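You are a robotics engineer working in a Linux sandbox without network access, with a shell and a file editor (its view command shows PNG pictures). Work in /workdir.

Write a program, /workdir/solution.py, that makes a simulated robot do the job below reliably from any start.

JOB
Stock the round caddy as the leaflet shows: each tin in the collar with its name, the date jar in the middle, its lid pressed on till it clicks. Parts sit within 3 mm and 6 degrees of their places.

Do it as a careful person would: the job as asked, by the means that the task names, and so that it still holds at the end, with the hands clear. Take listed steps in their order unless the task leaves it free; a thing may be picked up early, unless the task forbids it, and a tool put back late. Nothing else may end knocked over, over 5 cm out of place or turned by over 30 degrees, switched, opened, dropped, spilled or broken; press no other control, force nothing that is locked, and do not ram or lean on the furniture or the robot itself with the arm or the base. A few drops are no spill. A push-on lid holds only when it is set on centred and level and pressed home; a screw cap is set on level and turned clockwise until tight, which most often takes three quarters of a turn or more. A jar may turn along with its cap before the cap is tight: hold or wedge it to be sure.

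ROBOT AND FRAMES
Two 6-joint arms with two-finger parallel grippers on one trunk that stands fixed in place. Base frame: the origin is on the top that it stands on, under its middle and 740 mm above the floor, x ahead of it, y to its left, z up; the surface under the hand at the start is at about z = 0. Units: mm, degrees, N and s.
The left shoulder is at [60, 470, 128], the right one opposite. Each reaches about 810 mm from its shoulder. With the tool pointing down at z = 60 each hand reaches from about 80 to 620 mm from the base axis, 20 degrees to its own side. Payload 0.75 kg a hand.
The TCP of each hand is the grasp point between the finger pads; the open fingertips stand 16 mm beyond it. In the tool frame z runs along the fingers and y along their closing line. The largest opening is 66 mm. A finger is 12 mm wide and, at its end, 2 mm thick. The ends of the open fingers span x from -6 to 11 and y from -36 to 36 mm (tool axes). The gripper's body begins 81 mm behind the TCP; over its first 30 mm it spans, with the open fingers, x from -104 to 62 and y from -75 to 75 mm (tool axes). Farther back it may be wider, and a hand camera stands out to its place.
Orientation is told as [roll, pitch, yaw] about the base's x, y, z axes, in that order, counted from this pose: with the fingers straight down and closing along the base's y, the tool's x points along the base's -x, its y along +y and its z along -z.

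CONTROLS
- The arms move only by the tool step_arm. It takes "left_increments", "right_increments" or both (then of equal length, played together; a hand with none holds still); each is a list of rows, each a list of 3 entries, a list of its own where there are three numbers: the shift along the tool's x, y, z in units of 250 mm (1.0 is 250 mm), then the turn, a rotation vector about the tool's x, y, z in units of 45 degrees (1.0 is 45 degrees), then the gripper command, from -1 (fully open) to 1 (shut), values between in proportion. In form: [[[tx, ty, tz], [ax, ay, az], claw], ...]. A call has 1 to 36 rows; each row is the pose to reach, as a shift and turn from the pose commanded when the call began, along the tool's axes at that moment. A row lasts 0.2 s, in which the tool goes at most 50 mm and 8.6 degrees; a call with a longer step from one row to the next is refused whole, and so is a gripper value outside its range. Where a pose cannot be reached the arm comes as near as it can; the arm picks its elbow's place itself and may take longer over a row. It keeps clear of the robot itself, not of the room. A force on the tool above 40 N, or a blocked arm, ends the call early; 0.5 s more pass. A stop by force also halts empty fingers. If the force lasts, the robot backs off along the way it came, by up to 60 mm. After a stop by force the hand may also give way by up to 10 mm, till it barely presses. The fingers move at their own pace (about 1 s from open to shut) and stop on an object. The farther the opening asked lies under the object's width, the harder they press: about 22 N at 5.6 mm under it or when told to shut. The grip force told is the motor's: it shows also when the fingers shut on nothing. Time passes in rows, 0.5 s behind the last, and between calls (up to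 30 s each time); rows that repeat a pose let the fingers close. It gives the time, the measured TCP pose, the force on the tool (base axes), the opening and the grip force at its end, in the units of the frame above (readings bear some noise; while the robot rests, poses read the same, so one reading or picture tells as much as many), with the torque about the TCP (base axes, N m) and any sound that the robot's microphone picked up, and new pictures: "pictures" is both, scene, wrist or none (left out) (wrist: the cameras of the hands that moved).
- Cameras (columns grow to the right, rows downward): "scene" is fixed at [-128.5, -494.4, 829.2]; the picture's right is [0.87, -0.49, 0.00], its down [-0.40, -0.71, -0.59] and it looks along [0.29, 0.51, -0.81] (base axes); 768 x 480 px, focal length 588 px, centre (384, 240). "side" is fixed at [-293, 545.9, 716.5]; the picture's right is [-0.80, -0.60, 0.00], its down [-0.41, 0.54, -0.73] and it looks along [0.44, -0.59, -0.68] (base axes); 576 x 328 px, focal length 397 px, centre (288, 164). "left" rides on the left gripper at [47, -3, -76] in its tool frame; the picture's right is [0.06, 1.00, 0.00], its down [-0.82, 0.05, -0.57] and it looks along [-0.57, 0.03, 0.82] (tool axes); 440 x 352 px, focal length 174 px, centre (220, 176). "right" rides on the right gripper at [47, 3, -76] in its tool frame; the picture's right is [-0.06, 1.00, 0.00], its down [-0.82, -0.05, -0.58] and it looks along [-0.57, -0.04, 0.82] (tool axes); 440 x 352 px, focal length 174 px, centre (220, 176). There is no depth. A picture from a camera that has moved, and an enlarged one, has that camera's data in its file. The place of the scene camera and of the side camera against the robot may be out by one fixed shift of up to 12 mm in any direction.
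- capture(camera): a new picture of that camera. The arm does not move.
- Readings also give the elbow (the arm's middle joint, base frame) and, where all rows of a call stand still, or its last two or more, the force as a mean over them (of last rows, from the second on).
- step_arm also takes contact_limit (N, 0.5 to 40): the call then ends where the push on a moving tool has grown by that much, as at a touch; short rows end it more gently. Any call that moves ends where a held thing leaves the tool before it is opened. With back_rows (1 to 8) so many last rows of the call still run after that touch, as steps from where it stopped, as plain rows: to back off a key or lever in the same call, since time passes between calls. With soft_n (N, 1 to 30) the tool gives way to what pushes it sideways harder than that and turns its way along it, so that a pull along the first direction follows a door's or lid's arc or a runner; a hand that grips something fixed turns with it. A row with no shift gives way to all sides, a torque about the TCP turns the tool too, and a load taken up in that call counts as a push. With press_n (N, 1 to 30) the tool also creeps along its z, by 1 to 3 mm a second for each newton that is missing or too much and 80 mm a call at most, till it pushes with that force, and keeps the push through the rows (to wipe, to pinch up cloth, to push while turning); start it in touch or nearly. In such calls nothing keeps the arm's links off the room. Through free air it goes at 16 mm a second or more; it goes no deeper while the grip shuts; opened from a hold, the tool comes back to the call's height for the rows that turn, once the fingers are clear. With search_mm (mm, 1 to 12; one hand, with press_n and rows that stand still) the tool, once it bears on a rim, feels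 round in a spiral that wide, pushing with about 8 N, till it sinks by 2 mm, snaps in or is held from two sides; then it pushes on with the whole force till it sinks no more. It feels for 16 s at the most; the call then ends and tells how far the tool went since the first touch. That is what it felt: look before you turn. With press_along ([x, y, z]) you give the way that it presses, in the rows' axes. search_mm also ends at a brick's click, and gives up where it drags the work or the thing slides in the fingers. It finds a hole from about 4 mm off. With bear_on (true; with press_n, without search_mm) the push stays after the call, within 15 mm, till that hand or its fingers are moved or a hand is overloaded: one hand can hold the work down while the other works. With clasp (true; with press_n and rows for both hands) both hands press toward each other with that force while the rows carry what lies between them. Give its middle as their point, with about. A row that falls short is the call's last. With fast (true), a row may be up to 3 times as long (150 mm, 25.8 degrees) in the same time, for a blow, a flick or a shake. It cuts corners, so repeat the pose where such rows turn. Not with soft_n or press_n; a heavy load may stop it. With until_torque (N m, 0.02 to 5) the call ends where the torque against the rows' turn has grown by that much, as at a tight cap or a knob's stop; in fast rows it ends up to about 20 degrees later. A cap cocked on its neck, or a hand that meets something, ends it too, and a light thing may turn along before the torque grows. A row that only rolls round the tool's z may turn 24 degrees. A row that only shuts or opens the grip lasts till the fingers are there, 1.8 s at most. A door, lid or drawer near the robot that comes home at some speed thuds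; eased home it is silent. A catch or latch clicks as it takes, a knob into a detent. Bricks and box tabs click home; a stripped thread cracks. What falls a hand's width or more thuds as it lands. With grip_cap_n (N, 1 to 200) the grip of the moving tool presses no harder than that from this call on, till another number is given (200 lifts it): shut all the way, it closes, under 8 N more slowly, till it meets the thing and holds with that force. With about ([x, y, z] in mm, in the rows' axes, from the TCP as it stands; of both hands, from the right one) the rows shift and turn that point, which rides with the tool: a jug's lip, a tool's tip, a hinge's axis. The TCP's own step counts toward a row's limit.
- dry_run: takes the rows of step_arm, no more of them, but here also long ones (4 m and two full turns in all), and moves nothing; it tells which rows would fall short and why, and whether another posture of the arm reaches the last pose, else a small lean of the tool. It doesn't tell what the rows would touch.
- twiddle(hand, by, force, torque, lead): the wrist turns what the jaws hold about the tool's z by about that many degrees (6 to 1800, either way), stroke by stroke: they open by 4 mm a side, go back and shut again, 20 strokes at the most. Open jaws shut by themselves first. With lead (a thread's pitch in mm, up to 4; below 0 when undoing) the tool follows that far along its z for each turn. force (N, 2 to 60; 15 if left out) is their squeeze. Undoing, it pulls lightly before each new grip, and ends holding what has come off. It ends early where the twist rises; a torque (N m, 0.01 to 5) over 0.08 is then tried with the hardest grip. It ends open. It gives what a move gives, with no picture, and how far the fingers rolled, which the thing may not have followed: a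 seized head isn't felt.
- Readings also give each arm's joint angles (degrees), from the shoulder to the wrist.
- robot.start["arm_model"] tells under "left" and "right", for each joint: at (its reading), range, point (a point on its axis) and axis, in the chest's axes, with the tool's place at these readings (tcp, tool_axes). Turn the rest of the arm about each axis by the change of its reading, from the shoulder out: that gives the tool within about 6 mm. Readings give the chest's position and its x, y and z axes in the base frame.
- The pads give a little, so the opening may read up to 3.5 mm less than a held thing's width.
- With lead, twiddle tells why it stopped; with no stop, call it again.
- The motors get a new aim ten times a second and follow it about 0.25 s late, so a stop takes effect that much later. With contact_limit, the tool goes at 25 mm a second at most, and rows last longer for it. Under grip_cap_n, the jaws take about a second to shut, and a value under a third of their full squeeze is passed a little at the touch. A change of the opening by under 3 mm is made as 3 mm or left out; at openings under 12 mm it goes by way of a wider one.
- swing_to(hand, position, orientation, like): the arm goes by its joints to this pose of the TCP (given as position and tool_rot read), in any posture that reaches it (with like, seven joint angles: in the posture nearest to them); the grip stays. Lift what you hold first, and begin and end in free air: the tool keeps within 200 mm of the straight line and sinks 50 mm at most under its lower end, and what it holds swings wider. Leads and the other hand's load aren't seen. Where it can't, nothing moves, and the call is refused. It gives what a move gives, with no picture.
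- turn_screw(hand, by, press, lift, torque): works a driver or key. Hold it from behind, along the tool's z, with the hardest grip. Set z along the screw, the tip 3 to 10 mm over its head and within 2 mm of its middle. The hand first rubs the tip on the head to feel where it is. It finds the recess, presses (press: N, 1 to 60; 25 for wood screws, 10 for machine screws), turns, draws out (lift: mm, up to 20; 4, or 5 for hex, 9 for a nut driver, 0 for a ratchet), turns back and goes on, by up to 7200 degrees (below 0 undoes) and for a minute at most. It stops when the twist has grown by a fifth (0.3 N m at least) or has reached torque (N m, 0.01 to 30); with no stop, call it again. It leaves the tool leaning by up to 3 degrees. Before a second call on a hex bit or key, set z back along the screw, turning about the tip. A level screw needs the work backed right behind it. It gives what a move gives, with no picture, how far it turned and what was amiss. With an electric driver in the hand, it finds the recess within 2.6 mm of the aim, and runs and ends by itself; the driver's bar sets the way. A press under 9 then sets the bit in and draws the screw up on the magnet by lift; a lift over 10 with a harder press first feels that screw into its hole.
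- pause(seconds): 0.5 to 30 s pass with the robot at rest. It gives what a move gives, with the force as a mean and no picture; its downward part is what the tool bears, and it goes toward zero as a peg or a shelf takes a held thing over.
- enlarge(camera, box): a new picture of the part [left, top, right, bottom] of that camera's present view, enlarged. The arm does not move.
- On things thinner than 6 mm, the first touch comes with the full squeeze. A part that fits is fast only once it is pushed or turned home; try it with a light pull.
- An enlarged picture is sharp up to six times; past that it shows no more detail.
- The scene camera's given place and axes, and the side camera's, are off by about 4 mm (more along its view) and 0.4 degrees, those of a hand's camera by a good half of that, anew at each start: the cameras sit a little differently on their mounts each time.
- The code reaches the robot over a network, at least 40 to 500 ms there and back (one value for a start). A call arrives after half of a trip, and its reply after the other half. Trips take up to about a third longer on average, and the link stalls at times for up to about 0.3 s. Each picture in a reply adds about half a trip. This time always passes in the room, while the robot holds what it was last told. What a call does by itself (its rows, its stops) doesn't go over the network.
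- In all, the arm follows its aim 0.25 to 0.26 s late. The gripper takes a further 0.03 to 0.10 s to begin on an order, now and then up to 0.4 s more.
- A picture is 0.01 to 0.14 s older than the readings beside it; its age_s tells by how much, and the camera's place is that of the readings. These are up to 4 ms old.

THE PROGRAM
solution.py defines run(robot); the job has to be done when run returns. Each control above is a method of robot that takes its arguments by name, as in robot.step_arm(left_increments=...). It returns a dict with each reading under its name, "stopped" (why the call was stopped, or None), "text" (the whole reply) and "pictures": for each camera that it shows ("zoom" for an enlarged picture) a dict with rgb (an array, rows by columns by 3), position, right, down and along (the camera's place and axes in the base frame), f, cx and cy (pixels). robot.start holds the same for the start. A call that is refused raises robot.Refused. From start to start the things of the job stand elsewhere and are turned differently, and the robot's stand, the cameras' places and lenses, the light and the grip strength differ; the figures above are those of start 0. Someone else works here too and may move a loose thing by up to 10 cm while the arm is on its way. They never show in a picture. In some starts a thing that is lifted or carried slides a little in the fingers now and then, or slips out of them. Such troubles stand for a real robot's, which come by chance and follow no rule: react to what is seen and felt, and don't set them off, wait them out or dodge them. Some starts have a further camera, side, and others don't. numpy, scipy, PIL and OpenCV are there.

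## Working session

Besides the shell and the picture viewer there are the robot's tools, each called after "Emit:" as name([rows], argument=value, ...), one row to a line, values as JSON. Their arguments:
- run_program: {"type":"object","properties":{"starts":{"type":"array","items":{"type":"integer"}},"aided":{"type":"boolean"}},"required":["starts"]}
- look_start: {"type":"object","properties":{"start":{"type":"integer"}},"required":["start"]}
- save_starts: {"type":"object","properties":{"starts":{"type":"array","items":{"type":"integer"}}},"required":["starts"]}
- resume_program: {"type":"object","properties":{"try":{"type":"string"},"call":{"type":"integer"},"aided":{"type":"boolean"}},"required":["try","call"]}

Start 0 reads:
clock: 0.0
left_position: [285.1, 55.2, 273.3]
left_tool_rot: [0.7, 0.3, -0.1]
left_force: [0.1, -0.5, 0.9]
left_ft_torque: [0.04, 0.07, 0.01]
left_gripper_width: 65.9
left_grip_force: 0.1
left_joint angles: [61.5, 28.5, 0.0, 40.1, 0.0, 112.2, 61.4]
left_elbow: [153.2, 298.0, 362.8]
right_position: [330.6, -256.8, 258.8]
right_tool_rot: [-0.4, 0.4, 0.1]
right_force: [-0.6, -0.8, -0.5]
right_ft_torque: [0.0, 0.0, -0.03]
right_gripper_width: 65.9
right_grip_force: 0.1
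right_joint angles: [38.3, -2.2, 0.0, 86.8, -0.1, 96.0, 38.2]
right_elbow: [96.9, -440.0, 430.0]
chest position: [-0.2, -0.1, 127.9]
chest axes: [[1.0, 0.0, 0.0], [0.0, 1.0, 0.0], [0.0, 0.0, 1.0]]
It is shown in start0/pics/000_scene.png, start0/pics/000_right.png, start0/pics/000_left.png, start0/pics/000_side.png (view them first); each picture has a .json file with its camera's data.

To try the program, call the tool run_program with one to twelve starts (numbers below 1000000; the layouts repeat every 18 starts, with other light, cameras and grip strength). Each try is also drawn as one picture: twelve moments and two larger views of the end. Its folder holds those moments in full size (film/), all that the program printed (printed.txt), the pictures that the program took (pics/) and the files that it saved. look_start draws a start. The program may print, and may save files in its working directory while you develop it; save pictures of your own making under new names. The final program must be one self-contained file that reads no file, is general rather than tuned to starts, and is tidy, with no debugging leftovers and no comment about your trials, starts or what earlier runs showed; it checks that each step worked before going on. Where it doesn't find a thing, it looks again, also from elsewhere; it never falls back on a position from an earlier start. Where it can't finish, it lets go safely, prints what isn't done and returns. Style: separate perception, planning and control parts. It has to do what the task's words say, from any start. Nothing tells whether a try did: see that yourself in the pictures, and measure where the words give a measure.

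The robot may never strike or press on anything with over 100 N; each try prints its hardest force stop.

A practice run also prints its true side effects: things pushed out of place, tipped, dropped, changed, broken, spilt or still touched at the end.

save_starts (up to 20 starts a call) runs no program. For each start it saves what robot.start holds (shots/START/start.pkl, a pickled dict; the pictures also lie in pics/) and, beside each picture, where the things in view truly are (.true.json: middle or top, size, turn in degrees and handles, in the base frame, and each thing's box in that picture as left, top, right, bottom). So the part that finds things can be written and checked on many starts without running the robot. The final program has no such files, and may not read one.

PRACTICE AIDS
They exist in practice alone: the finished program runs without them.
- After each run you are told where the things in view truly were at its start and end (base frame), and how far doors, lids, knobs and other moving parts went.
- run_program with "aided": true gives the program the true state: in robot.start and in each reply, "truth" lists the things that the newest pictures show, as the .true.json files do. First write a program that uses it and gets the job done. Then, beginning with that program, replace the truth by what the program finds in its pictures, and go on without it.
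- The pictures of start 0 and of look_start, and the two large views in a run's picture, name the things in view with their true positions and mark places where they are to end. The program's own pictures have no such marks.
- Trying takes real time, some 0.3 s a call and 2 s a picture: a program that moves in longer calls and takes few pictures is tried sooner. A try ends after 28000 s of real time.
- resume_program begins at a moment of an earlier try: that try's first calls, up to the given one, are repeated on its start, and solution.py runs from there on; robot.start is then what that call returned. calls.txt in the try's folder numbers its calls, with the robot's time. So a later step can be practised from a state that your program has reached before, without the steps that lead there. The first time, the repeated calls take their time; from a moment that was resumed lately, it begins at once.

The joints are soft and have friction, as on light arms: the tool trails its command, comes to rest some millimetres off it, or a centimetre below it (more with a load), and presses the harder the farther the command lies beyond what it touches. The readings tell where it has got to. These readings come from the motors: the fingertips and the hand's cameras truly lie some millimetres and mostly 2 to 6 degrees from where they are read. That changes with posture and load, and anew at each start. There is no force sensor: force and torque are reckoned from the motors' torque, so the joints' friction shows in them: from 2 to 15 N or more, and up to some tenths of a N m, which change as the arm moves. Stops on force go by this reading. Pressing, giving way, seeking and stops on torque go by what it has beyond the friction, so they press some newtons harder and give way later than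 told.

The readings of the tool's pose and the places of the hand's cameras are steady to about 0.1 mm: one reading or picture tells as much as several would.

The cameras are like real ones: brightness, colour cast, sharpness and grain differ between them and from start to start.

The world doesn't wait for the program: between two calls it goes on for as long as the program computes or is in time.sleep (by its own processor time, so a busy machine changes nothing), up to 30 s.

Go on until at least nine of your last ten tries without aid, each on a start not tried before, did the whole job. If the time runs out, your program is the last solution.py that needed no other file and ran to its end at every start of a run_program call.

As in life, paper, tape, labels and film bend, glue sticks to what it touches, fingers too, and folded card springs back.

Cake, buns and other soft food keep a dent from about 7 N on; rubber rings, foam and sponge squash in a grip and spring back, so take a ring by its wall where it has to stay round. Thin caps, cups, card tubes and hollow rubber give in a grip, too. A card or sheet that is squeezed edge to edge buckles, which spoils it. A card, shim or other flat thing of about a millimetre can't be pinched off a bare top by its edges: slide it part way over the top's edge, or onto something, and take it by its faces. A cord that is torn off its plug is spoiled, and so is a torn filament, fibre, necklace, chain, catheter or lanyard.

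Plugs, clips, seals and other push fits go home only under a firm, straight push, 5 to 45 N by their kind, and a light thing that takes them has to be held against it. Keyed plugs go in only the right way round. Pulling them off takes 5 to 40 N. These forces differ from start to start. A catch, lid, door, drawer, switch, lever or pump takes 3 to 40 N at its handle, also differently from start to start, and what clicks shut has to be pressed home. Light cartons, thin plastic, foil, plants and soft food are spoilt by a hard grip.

```bash
cd /workdir; ls -laR . | head -50; for f in start0/pics/*.json; do echo $f; cat $f; echo; done; nproc; free -g; python3 -c "import numpy, scipy, cv2, PIL; print(numpy.__version__, scipy.__version__, cv2.__version__, PIL.__version__)"; python3 --version
```

```text
.:
total 16
drwxr-xr-x  4 agent agent 4096 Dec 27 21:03 .
drwxr-xr-x 22 root  root  4096 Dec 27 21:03 ..
drwxr-xr-x  2 agent agent 4096 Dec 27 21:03 pics
drwxr-xr-x  3 agent agent 4096 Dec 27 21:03 start0

./pics:
total 8
drwxr-xr-x 2 agent agent 4096 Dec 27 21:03 .
drwxr-xr-x 4 agent agent 4096 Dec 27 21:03 ..

./start0:
total 12
drwxr-xr-x 3 agent agent 4096 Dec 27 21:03 .
drwxr-xr-x 4 agent agent 4096 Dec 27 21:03 ..
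drwxr-xr-x 2 agent agent 4096 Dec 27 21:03 pics

./start0/pics:
total 1332
drwxr-xr-x 2 agent agent   4096 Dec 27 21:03 .
drwxr-xr-x 3 agent agent   4096 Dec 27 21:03 ..
-rw-r--r-- 1 agent agent    194 Jan  1  1970 000_left.json
-rw-r--r-- 1 agent agent 235012 Jan  1  1970 000_left.png
-rw-r--r-- 1 agent agent    197 Jan  1  1970 000_right.json
-rw-r--r-- 1 agent agent 232785 Jan  1  1970 000_right.png
-rw-r--r-- 1 agent agent    196 Jan  1  1970 000_scene.json
-rw-r--r-- 1 agent agent 544692 Jan  1  1970 000_scene.png
-rw-r--r-- 1 agent agent    195 Jan  1  1970 000_side.json
-rw-r--r-- 1 agent agent 322113 Jan  1  1970 000_side.png
start0/pics/000_left.json
{"position": [239.1, 51.3, 349.2], "right": [-0.0585, 0.9983, 0.0115], "down": [0.8204, 0.0414, 0.5703], "along": [0.5688, 0.0428, -0.8213], "f": 174.5, "cx": 220.0, "cy": 176.0, "age_s": 0.094}
start0/pics/000_right.json
{"position": [285.2, -252.5, 334.5], "right": [0.0571, 0.9984, -0.0084], "down": [0.8204, -0.0421, 0.5702], "along": [0.5689, -0.0396, -0.8214], "f": 174.5, "cx": 220.0, "cy": 176.0, "age_s": 0.07}
start0/pics/000_scene.json
{"position": [-128.5, -494.4, 829.2], "right": [0.8728, -0.4881, 0.0], "down": [-0.3954, -0.707, -0.5863], "along": [0.2862, 0.5117, -0.8101], "f": 588.2, "cx": 384.0, "cy": 240.0, "age_s": 0.063}
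start0/pics/000_side.json
{"position": [-293.0, 545.9, 716.5], "right": [-0.799, -0.6013, 0.0], "down": [-0.4079, 0.5421, -0.7347], "along": [0.4417, -0.587, -0.6784], "f": 397.3, "cx": 288.0, "cy": 164.0, "age_s": 0.087}
2
               total        used        free      shared  buff/cache   available
Mem:               3           0           3           0           0           3
Swap:              0           0           0
2.3.5 1.16.1 4.12.0 12.3.0
Python 3.13.15
```

View /workdir/start0/pics/000_scene.png

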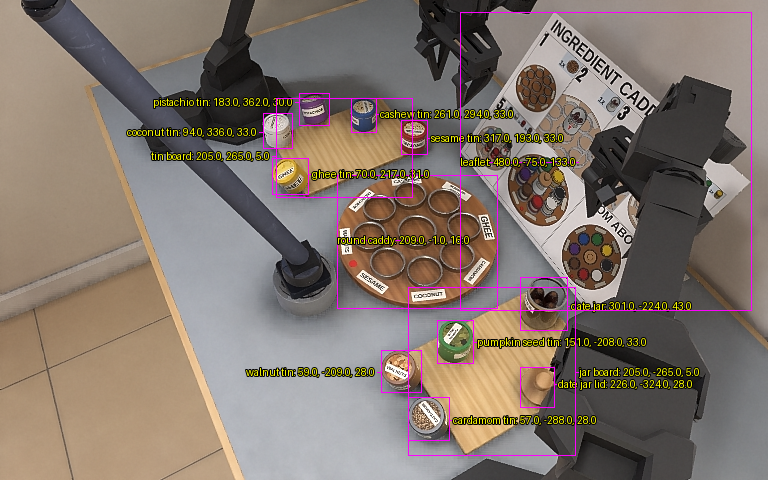

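View /workdir/start0/pics/000_right.png

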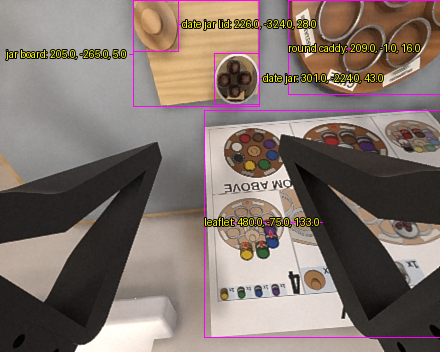

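View /workdir/start0/pics/000_left.png

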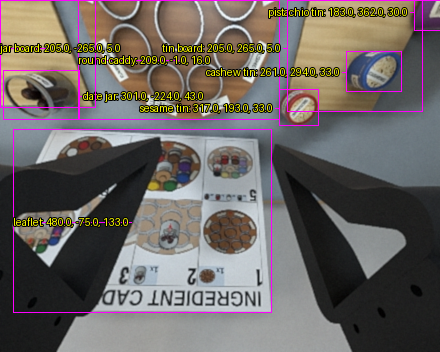

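View /workdir/start0/pics/000_side.png

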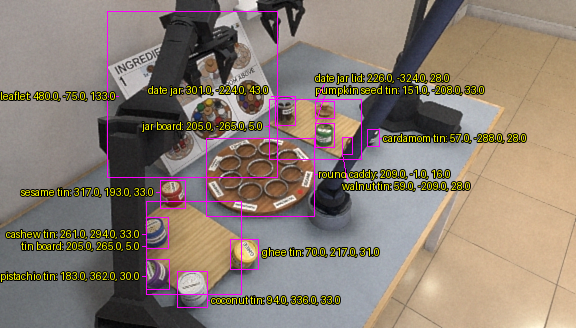

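Emit:
save_starts(starts=[0,1,2,3,4,5,6,7,8,9,10,11,12,13,14,15,16,17])

```text
shots/0: start.pkl, pics/000_scene.true.json, pics/000_right.true.json, pics/000_left.true.json, pics/000_side.true.json
shots/1: start.pkl, pics/000_scene.true.json, pics/000_right.true.json, pics/000_left.true.json, pics/000_side.true.json
shots/2: start.pkl, pics/000_scene.true.json, pics/000_right.true.json, pics/000_left.true.json, pics/000_side.true.json
shots/3: start.pkl, pics/000_scene.true.json, pics/000_right.true.json, pics/000_left.true.json, pics/000_side.true.json
shots/4: start.pkl, pics/000_scene.true.json, pics/000_right.true.json, pics/000_left.true.json, pics/000_side.true.json
shots/5: start.pkl, pics/000_scene.true.json, pics/000_right.true.json, pics/000_left.true.json, pics/000_side.true.json
shots/6: start.pkl, pics/000_scene.true.json, pics/000_right.true.json, pics/000_left.true.json, pics/000_side.true.json
shots/7: start.pkl, pics/000_scene.true.json, pics/000_right.true.json, pics/000_left.true.json, pics/000_side.true.json
shots/8: start.pkl, pics/000_scene.true.json, pics/000_right.true.json, pics/000_left.true.json, pics/000_side.true.json
shots/9: start.pkl, pics/000_scene.true.json, pics/000_right.true.json, pics/000_left.true.json, pics/000_side.true.json
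shots/10: start.pkl, pics/000_scene.true.json, pics/000_right.true.json, pics/000_left.true.json, pics/000_side.true.json
shots/11: start.pkl, pics/000_scene.true.json, pics/000_right.true.json, pics/000_left.true.json, pics/000_side.true.json
shots/12: start.pkl, pics/000_scene.true.json, pics/000_right.true.json, pics/000_left.true.json, pics/000_side.true.json
shots/13: start.pkl, pics/000_scene.true.json, pics/000_right.true.json, pics/000_left.true.json, pics/000_side.true.json
shots/14: start.pkl, pics/000_scene.true.json, pics/000_right.true.json, pics/000_left.true.json, pics/000_side.true.json
shots/15: start.pkl, pics/000_scene.true.json, pics/000_right.true.json, pics/000_left.true.json, pics/000_side.true.json
shots/16: start.pkl, pics/000_scene.true.json, pics/000_right.true.json, pics/000_left.true.json, pics/000_side.true.json
shots/17: start.pkl, pics/000_scene.true.json, pics/000_right.true.json, pics/000_left.true.json, pics/000_side.true.json
```

```bash
cd /workdir; ls -la shots/0 shots/0/pics; cat shots/0/pics/000_scene.true.json; python3 -c "
import pickle
d=pickle.load(open('shots/0/start.pkl','rb'))
for k,v in d.items():
    if k=='pictures':
        for c,p in v.items(): print(c,{kk:(vv if kk!='rgb' else vv.shape) for kk,vv in p.items()})
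    else: print(k,':',v)
"
```

```text
shots/0:
total 2560
drwxr-xr-x  3 agent agent    4096 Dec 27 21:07 .
drwxr-xr-x 20 agent agent    4096 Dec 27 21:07 ..
drwxr-xr-x  2 agent agent    4096 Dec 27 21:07 pics
-rw-r--r--  1 agent agent 2606964 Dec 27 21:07 start.pkl

shots/0/pics:
total 1360
drwxr-xr-x 2 agent agent   4096 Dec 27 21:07 .
drwxr-xr-x 3 agent agent   4096 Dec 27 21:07 ..
-rw-r--r-- 1 agent agent    194 Jan  1  1970 000_left.json
-rw-r--r-- 1 agent agent 235143 Jan  1  1970 000_left.png
-rw-r--r-- 1 agent agent   2172 Jan  1  1970 000_left.true.json
-rw-r--r-- 1 agent agent    197 Jan  1  1970 000_right.json
-rw-r--r-- 1 agent agent 238012 Jan  1  1970 000_right.png
-rw-r--r-- 1 agent agent   2097 Jan  1  1970 000_right.true.json
-rw-r--r-- 1 agent agent    196 Jan  1  1970 000_scene.json
-rw-r--r-- 1 agent agent 549160 Jan  1  1970 000_scene.png
-rw-r--r-- 1 agent agent   2363 Jan  1  1970 000_scene.true.json
-rw-r--r-- 1 agent agent    195 Jan  1  1970 000_side.json
-rw-r--r-- 1 agent agent 317563 Jan  1  1970 000_side.png
-rw-r--r-- 1 agent agent   2364 Jan  1  1970 000_side.true.json
{"time_s": 0.0, "things": [{"name": "round caddy", "centre": [209.0, -1.0, 16.0], "size": [276.0, 276.0, 32.0], "yaw": -89.0, "tilt": 0, "foot_top_z": [0.0, 32.0], "box": [337, 175, 497, 308]}, {"name": "walnut tin", "centre": [59.0, -209.0, 28.0], "size": [50.0, 50.0, 46.0], "yaw": -58.0, "tilt": 15, "foot_top_z": [-3.0, 59.0], "box": [381, 350, 421, 392]}, {"name": "sesame tin", "centre": [317.0, 193.0, 33.0], "size": [50.0, 50.0, 46.0], "yaw": -33.0, "tilt": 0, "foot_top_z": [10.0, 56.0], "box": [401, 120, 427, 154]}, {"name": "coconut tin", "centre": [94.0, 336.0, 33.0], "size": [50.0, 50.0, 46.0], "yaw": -124.0, "tilt": 0, "foot_top_z": [10.0, 56.0], "box": [263, 113,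 292, 148]}, {"name": "cardamom tin", "centre": [57.0, -288.0, 28.0], "size": [50.0, 50.0, 46.0], "yaw": 98.0, "tilt": 14, "foot_top_z": [-1.0, 57.0], "box": [408, 397, 449, 440]}, {"name": "ghee tin", "centre": [70.0, 217.0, 31.0], "size": [50.0, 50.0, 46.0], "yaw": -13.0, "tilt": 24, "foot_top_z": [-3.0, 64.0], "box": [272, 158, 308, 194]}, {"name": "pumpkin seed tin", "centre": [151.0, -208.0, 33.0], "size": [50.0, 50.0, 46.0], "yaw": -157.0, "tilt": 0, "foot_top_z": [10.0, 56.0], "box": [437, 320, 473, 363]}, {"name": "cashew tin", "centre": [261.0, 294.0, 33.0], "size": [50.0, 50.0, 46.0], "yaw": 72.0, "tilt": 0, "foot_top_z": [10.0, 56.0], "box": [351, 98, 376, 132]}, {"name": "pistachio tin", "centre": [183.0, 362.0, 30.0], "size": [50.0, 50.0, 46.0], "yaw": -23.0, "tilt": 22, "foot_top_z": [-4.0, 64.0], "box": [299, 93, 329, 125]}, {"name": "date jar", "centre": [301.0, -224.0, 43.0], "size": [58.0, 58.0, 66.0], "yaw": -113.0, "tilt": 0, "foot_top_z": [10.0, 76.0], "box": [520, 277, 567, 330]}, {"name": "date jar lid", "centre": [226.0, -324.0, 28.0], "size": [58.0, 58.0, 35.0], "yaw": 32.0, "tilt": 0, "foot_top_z": [10.0, 45.0], "box": [520, 367, 554, 407]}, {"name": "jar board", "centre": [205.0, -265.0, 5.0], "size": [170.0, 250.0, 10.0], "yaw": -90.0, "tilt": 0, "foot_top_z": [0.0, 10.0], "box": [408, 287, 575, 455]}, {"name": "leaflet", "centre": [480.0, -75.0, 133.0], "size": [420.0, 193.0, 265.0], "yaw": -92.0, "tilt": 0, "foot_top_z": [0.0, 265.0], "box": [460, 12, 751, 310]}, {"name": "tin board", "centre": [205.0, 265.0, 5.0], "size": [170.0, 250.0, 10.0], "yaw": -90.0, "tilt": 0, "foot_top_z": [0.0, 10.0], "box": [276, 98, 412, 197]}]}stopped : None
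text : clock: 0.0
left_position: [285.1, 55.2, 273.3]
left_tool_rot: [0.7, 0.3, -0.1]
left_force: [0.1, -0.5, 0.9]
left_ft_torque: [0.04, 0.07, 0.01]
left_gripper_width: 65.9
left_grip_force: 0.1
left_joint angles: [61.5, 28.5, 0.0, 40.1, 0.0, 112.2, 61.4]
left_elbow: [153.2, 298.0, 362.8]
right_position: [330.6, -256.8, 258.8]
right_tool_rot: [-0.4, 0.4, 0.1]
right_force: [-0.6, -0.8, -0.5]
right_ft_torque: [0.0, 0.0, -0.03]
right_gripper_width: 65.9
right_grip_force: 0.1
right_joint angles: [38.3, -2.2, 0.0, 86.8, -0.1, 96.0, 38.2]
right_elbow: [96.9, -440.0, 430.0]
chest position: [-0.2, -0.1, 127.9]
chest axes: [[1.0, 0.0, 0.0], [0.0, 1.0, 0.0], [0.0, 0.0, 1.0]]
clock : 0.0
left_position : [285.1, 55.2, 273.3]
left_tool_rot : [0.7, 0.3, -0.1]
left_force : [0.1, -0.5, 0.9]
left_ft_torque : [0.04, 0.07, 0.01]
left_gripper_width : 65.9
left_grip_force : 0.1
left_joint angles : [61.5, 28.5, 0.0, 40.1, 0.0, 112.2, 61.4]
left_elbow : [153.2, 298.0, 362.8]
right_position : [330.6, -256.8, 258.8]
right_tool_rot : [-0.4, 0.4, 0.1]
right_force : [-0.6, -0.8, -0.5]
right_ft_torque : [0.0, 0.0, -0.03]
right_gripper_width : 65.9
right_grip_force : 0.1
right_joint angles : [38.3, -2.2, 0.0, 86.8, -0.1, 96.0, 38.2]
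right_elbow : [96.9, -440.0, 430.0]
chest position : [-0.2, -0.1, 127.9]
chest axes : [[1.0, 0.0, 0.0], [0.0, 1.0, 0.0], [0.0, 0.0, 1.0]]
scene {'position': array([-128.5, -494.4,  829.2]), 'right': array([ 0.8728, -0.4881,  0.    ]), 'down': array([-0.3954, -0.707 , -0.5863]), 'along': array([ 0.2862,  0.5117, -0.8101]), 'f': 588.2, 'cx': 384.0, 'cy': 240.0, 'age_s': 0.063, 'rgb': (480, 768, 3)}
right {'position': array([ 285.2, -252.5,  334.5]), 'right': array([ 0.0571,  0.9984, -0.0084]), 'down': array([ 0.8204, -0.0421,  0.5702]), 'along': array([ 0.5689, -0.0396, -0.8214]), 'f': 174.5, 'cx': 220.0, 'cy': 176.0, 'age_s': 0.07, 'rgb': (352, 440, 3)}
left {'position': array([239.1,  51.3, 349.2]), 'right': array([-0.0585,  0.9983,  0.0115]), 'down': array([0.8204, 0.0414, 0.5703]), 'along': array([ 0.5688,  0.0428, -0.8213]), 'f': 174.5, 'cx': 220.0, 'cy': 176.0, 'age_s': 0.094, 'rgb': (352, 440, 3)}
side {'position': array([-293. ,  545.9,  716.5]), 'right': array([-0.799 , -0.6013,  0.    ]), 'down': array([-0.4079,  0.5421, -0.7347]), 'along': array([ 0.4417, -0.587 , -0.6784]), 'f': 397.3, 'cx': 288.0, 'cy': 164.0, 'age_s': 0.087, 'rgb': (328, 576, 3)}
arm_model : {'left': {'at': [61.52, 28.48, 0.0, 40.07, 0.03, 112.21, 61.37], 'range': [[-175.0, 175.0], [-104.0, 70.0], [0.0, 0.0], [2.0, 178.0], [-175.0, 175.0], [-105.0, 126.0], [-175.0, 175.0]], 'point': [[60.0, 470.0, -48.0], [60.0, 470.0, 0.0], [60.0, 470.0, 0.0], [153.2, 298.2, 235.3], [242.0, 134.6, 308.4], [286.4, 52.8, 345.0], [285.6, 54.0, 240.2]], 'axis': [[0.0, 0.0, -1.0], [0.879, 0.4769, 0.0], [0.0, 0.0, 0.0], [0.879, 0.4769, 0.0], [-0.4439, 0.8181, -0.3655], [0.879, 0.4767, -0.0004], [0.0068, -0.0116, 0.9999]], 'slides': [False, False, False, False, False, False, False], 'tcp': [285.1, 55.1, 145.3], 'tool_axes':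 [[-1.0, 0.002, 0.006], [0.002, 0.9999, 0.0116], [-0.006, 0.0116, -0.9999]]}, 'right': {'at': [38.29, -2.25, 0.0, 86.82, -0.09, 96.02, 38.16], 'range': [[-175.0, 175.0], [-104.0, 70.0], [0.0, 0.0], [2.0, 178.0], [-175.0, 175.0], [-105.0, 126.0], [-175.0, 175.0]], 'point': [[60.0, -470.0, -48.0], [60.0, -470.0, 0.0], [60.0, -470.0, 0.0], [97.5, -440.4, 302.1], [253.7, -317.0, 321.1], [331.9, -255.3, 330.5], [331.1, -256.1, 225.8]], 'axis': [[0.0, 0.0, 1.0], [-0.6197, 0.7848, 0.0], [0.0, 0.0, 0.0], [-0.6197, 0.7848, 0.0], [0.7813, 0.6169, 0.0946], [-0.6196, 0.7849, -0.0015], [-0.0072, -0.0076, -0.9999]], 'slides': [False, False, False, False, False, False, False], 'tcp': [330.5, -256.8, 130.8], 'tool_axes': [[-1.0, -0.0014, 0.0064], [-0.0015, 1.0, -0.0076], [-0.0064, -0.0076, -1.0]]}}
```

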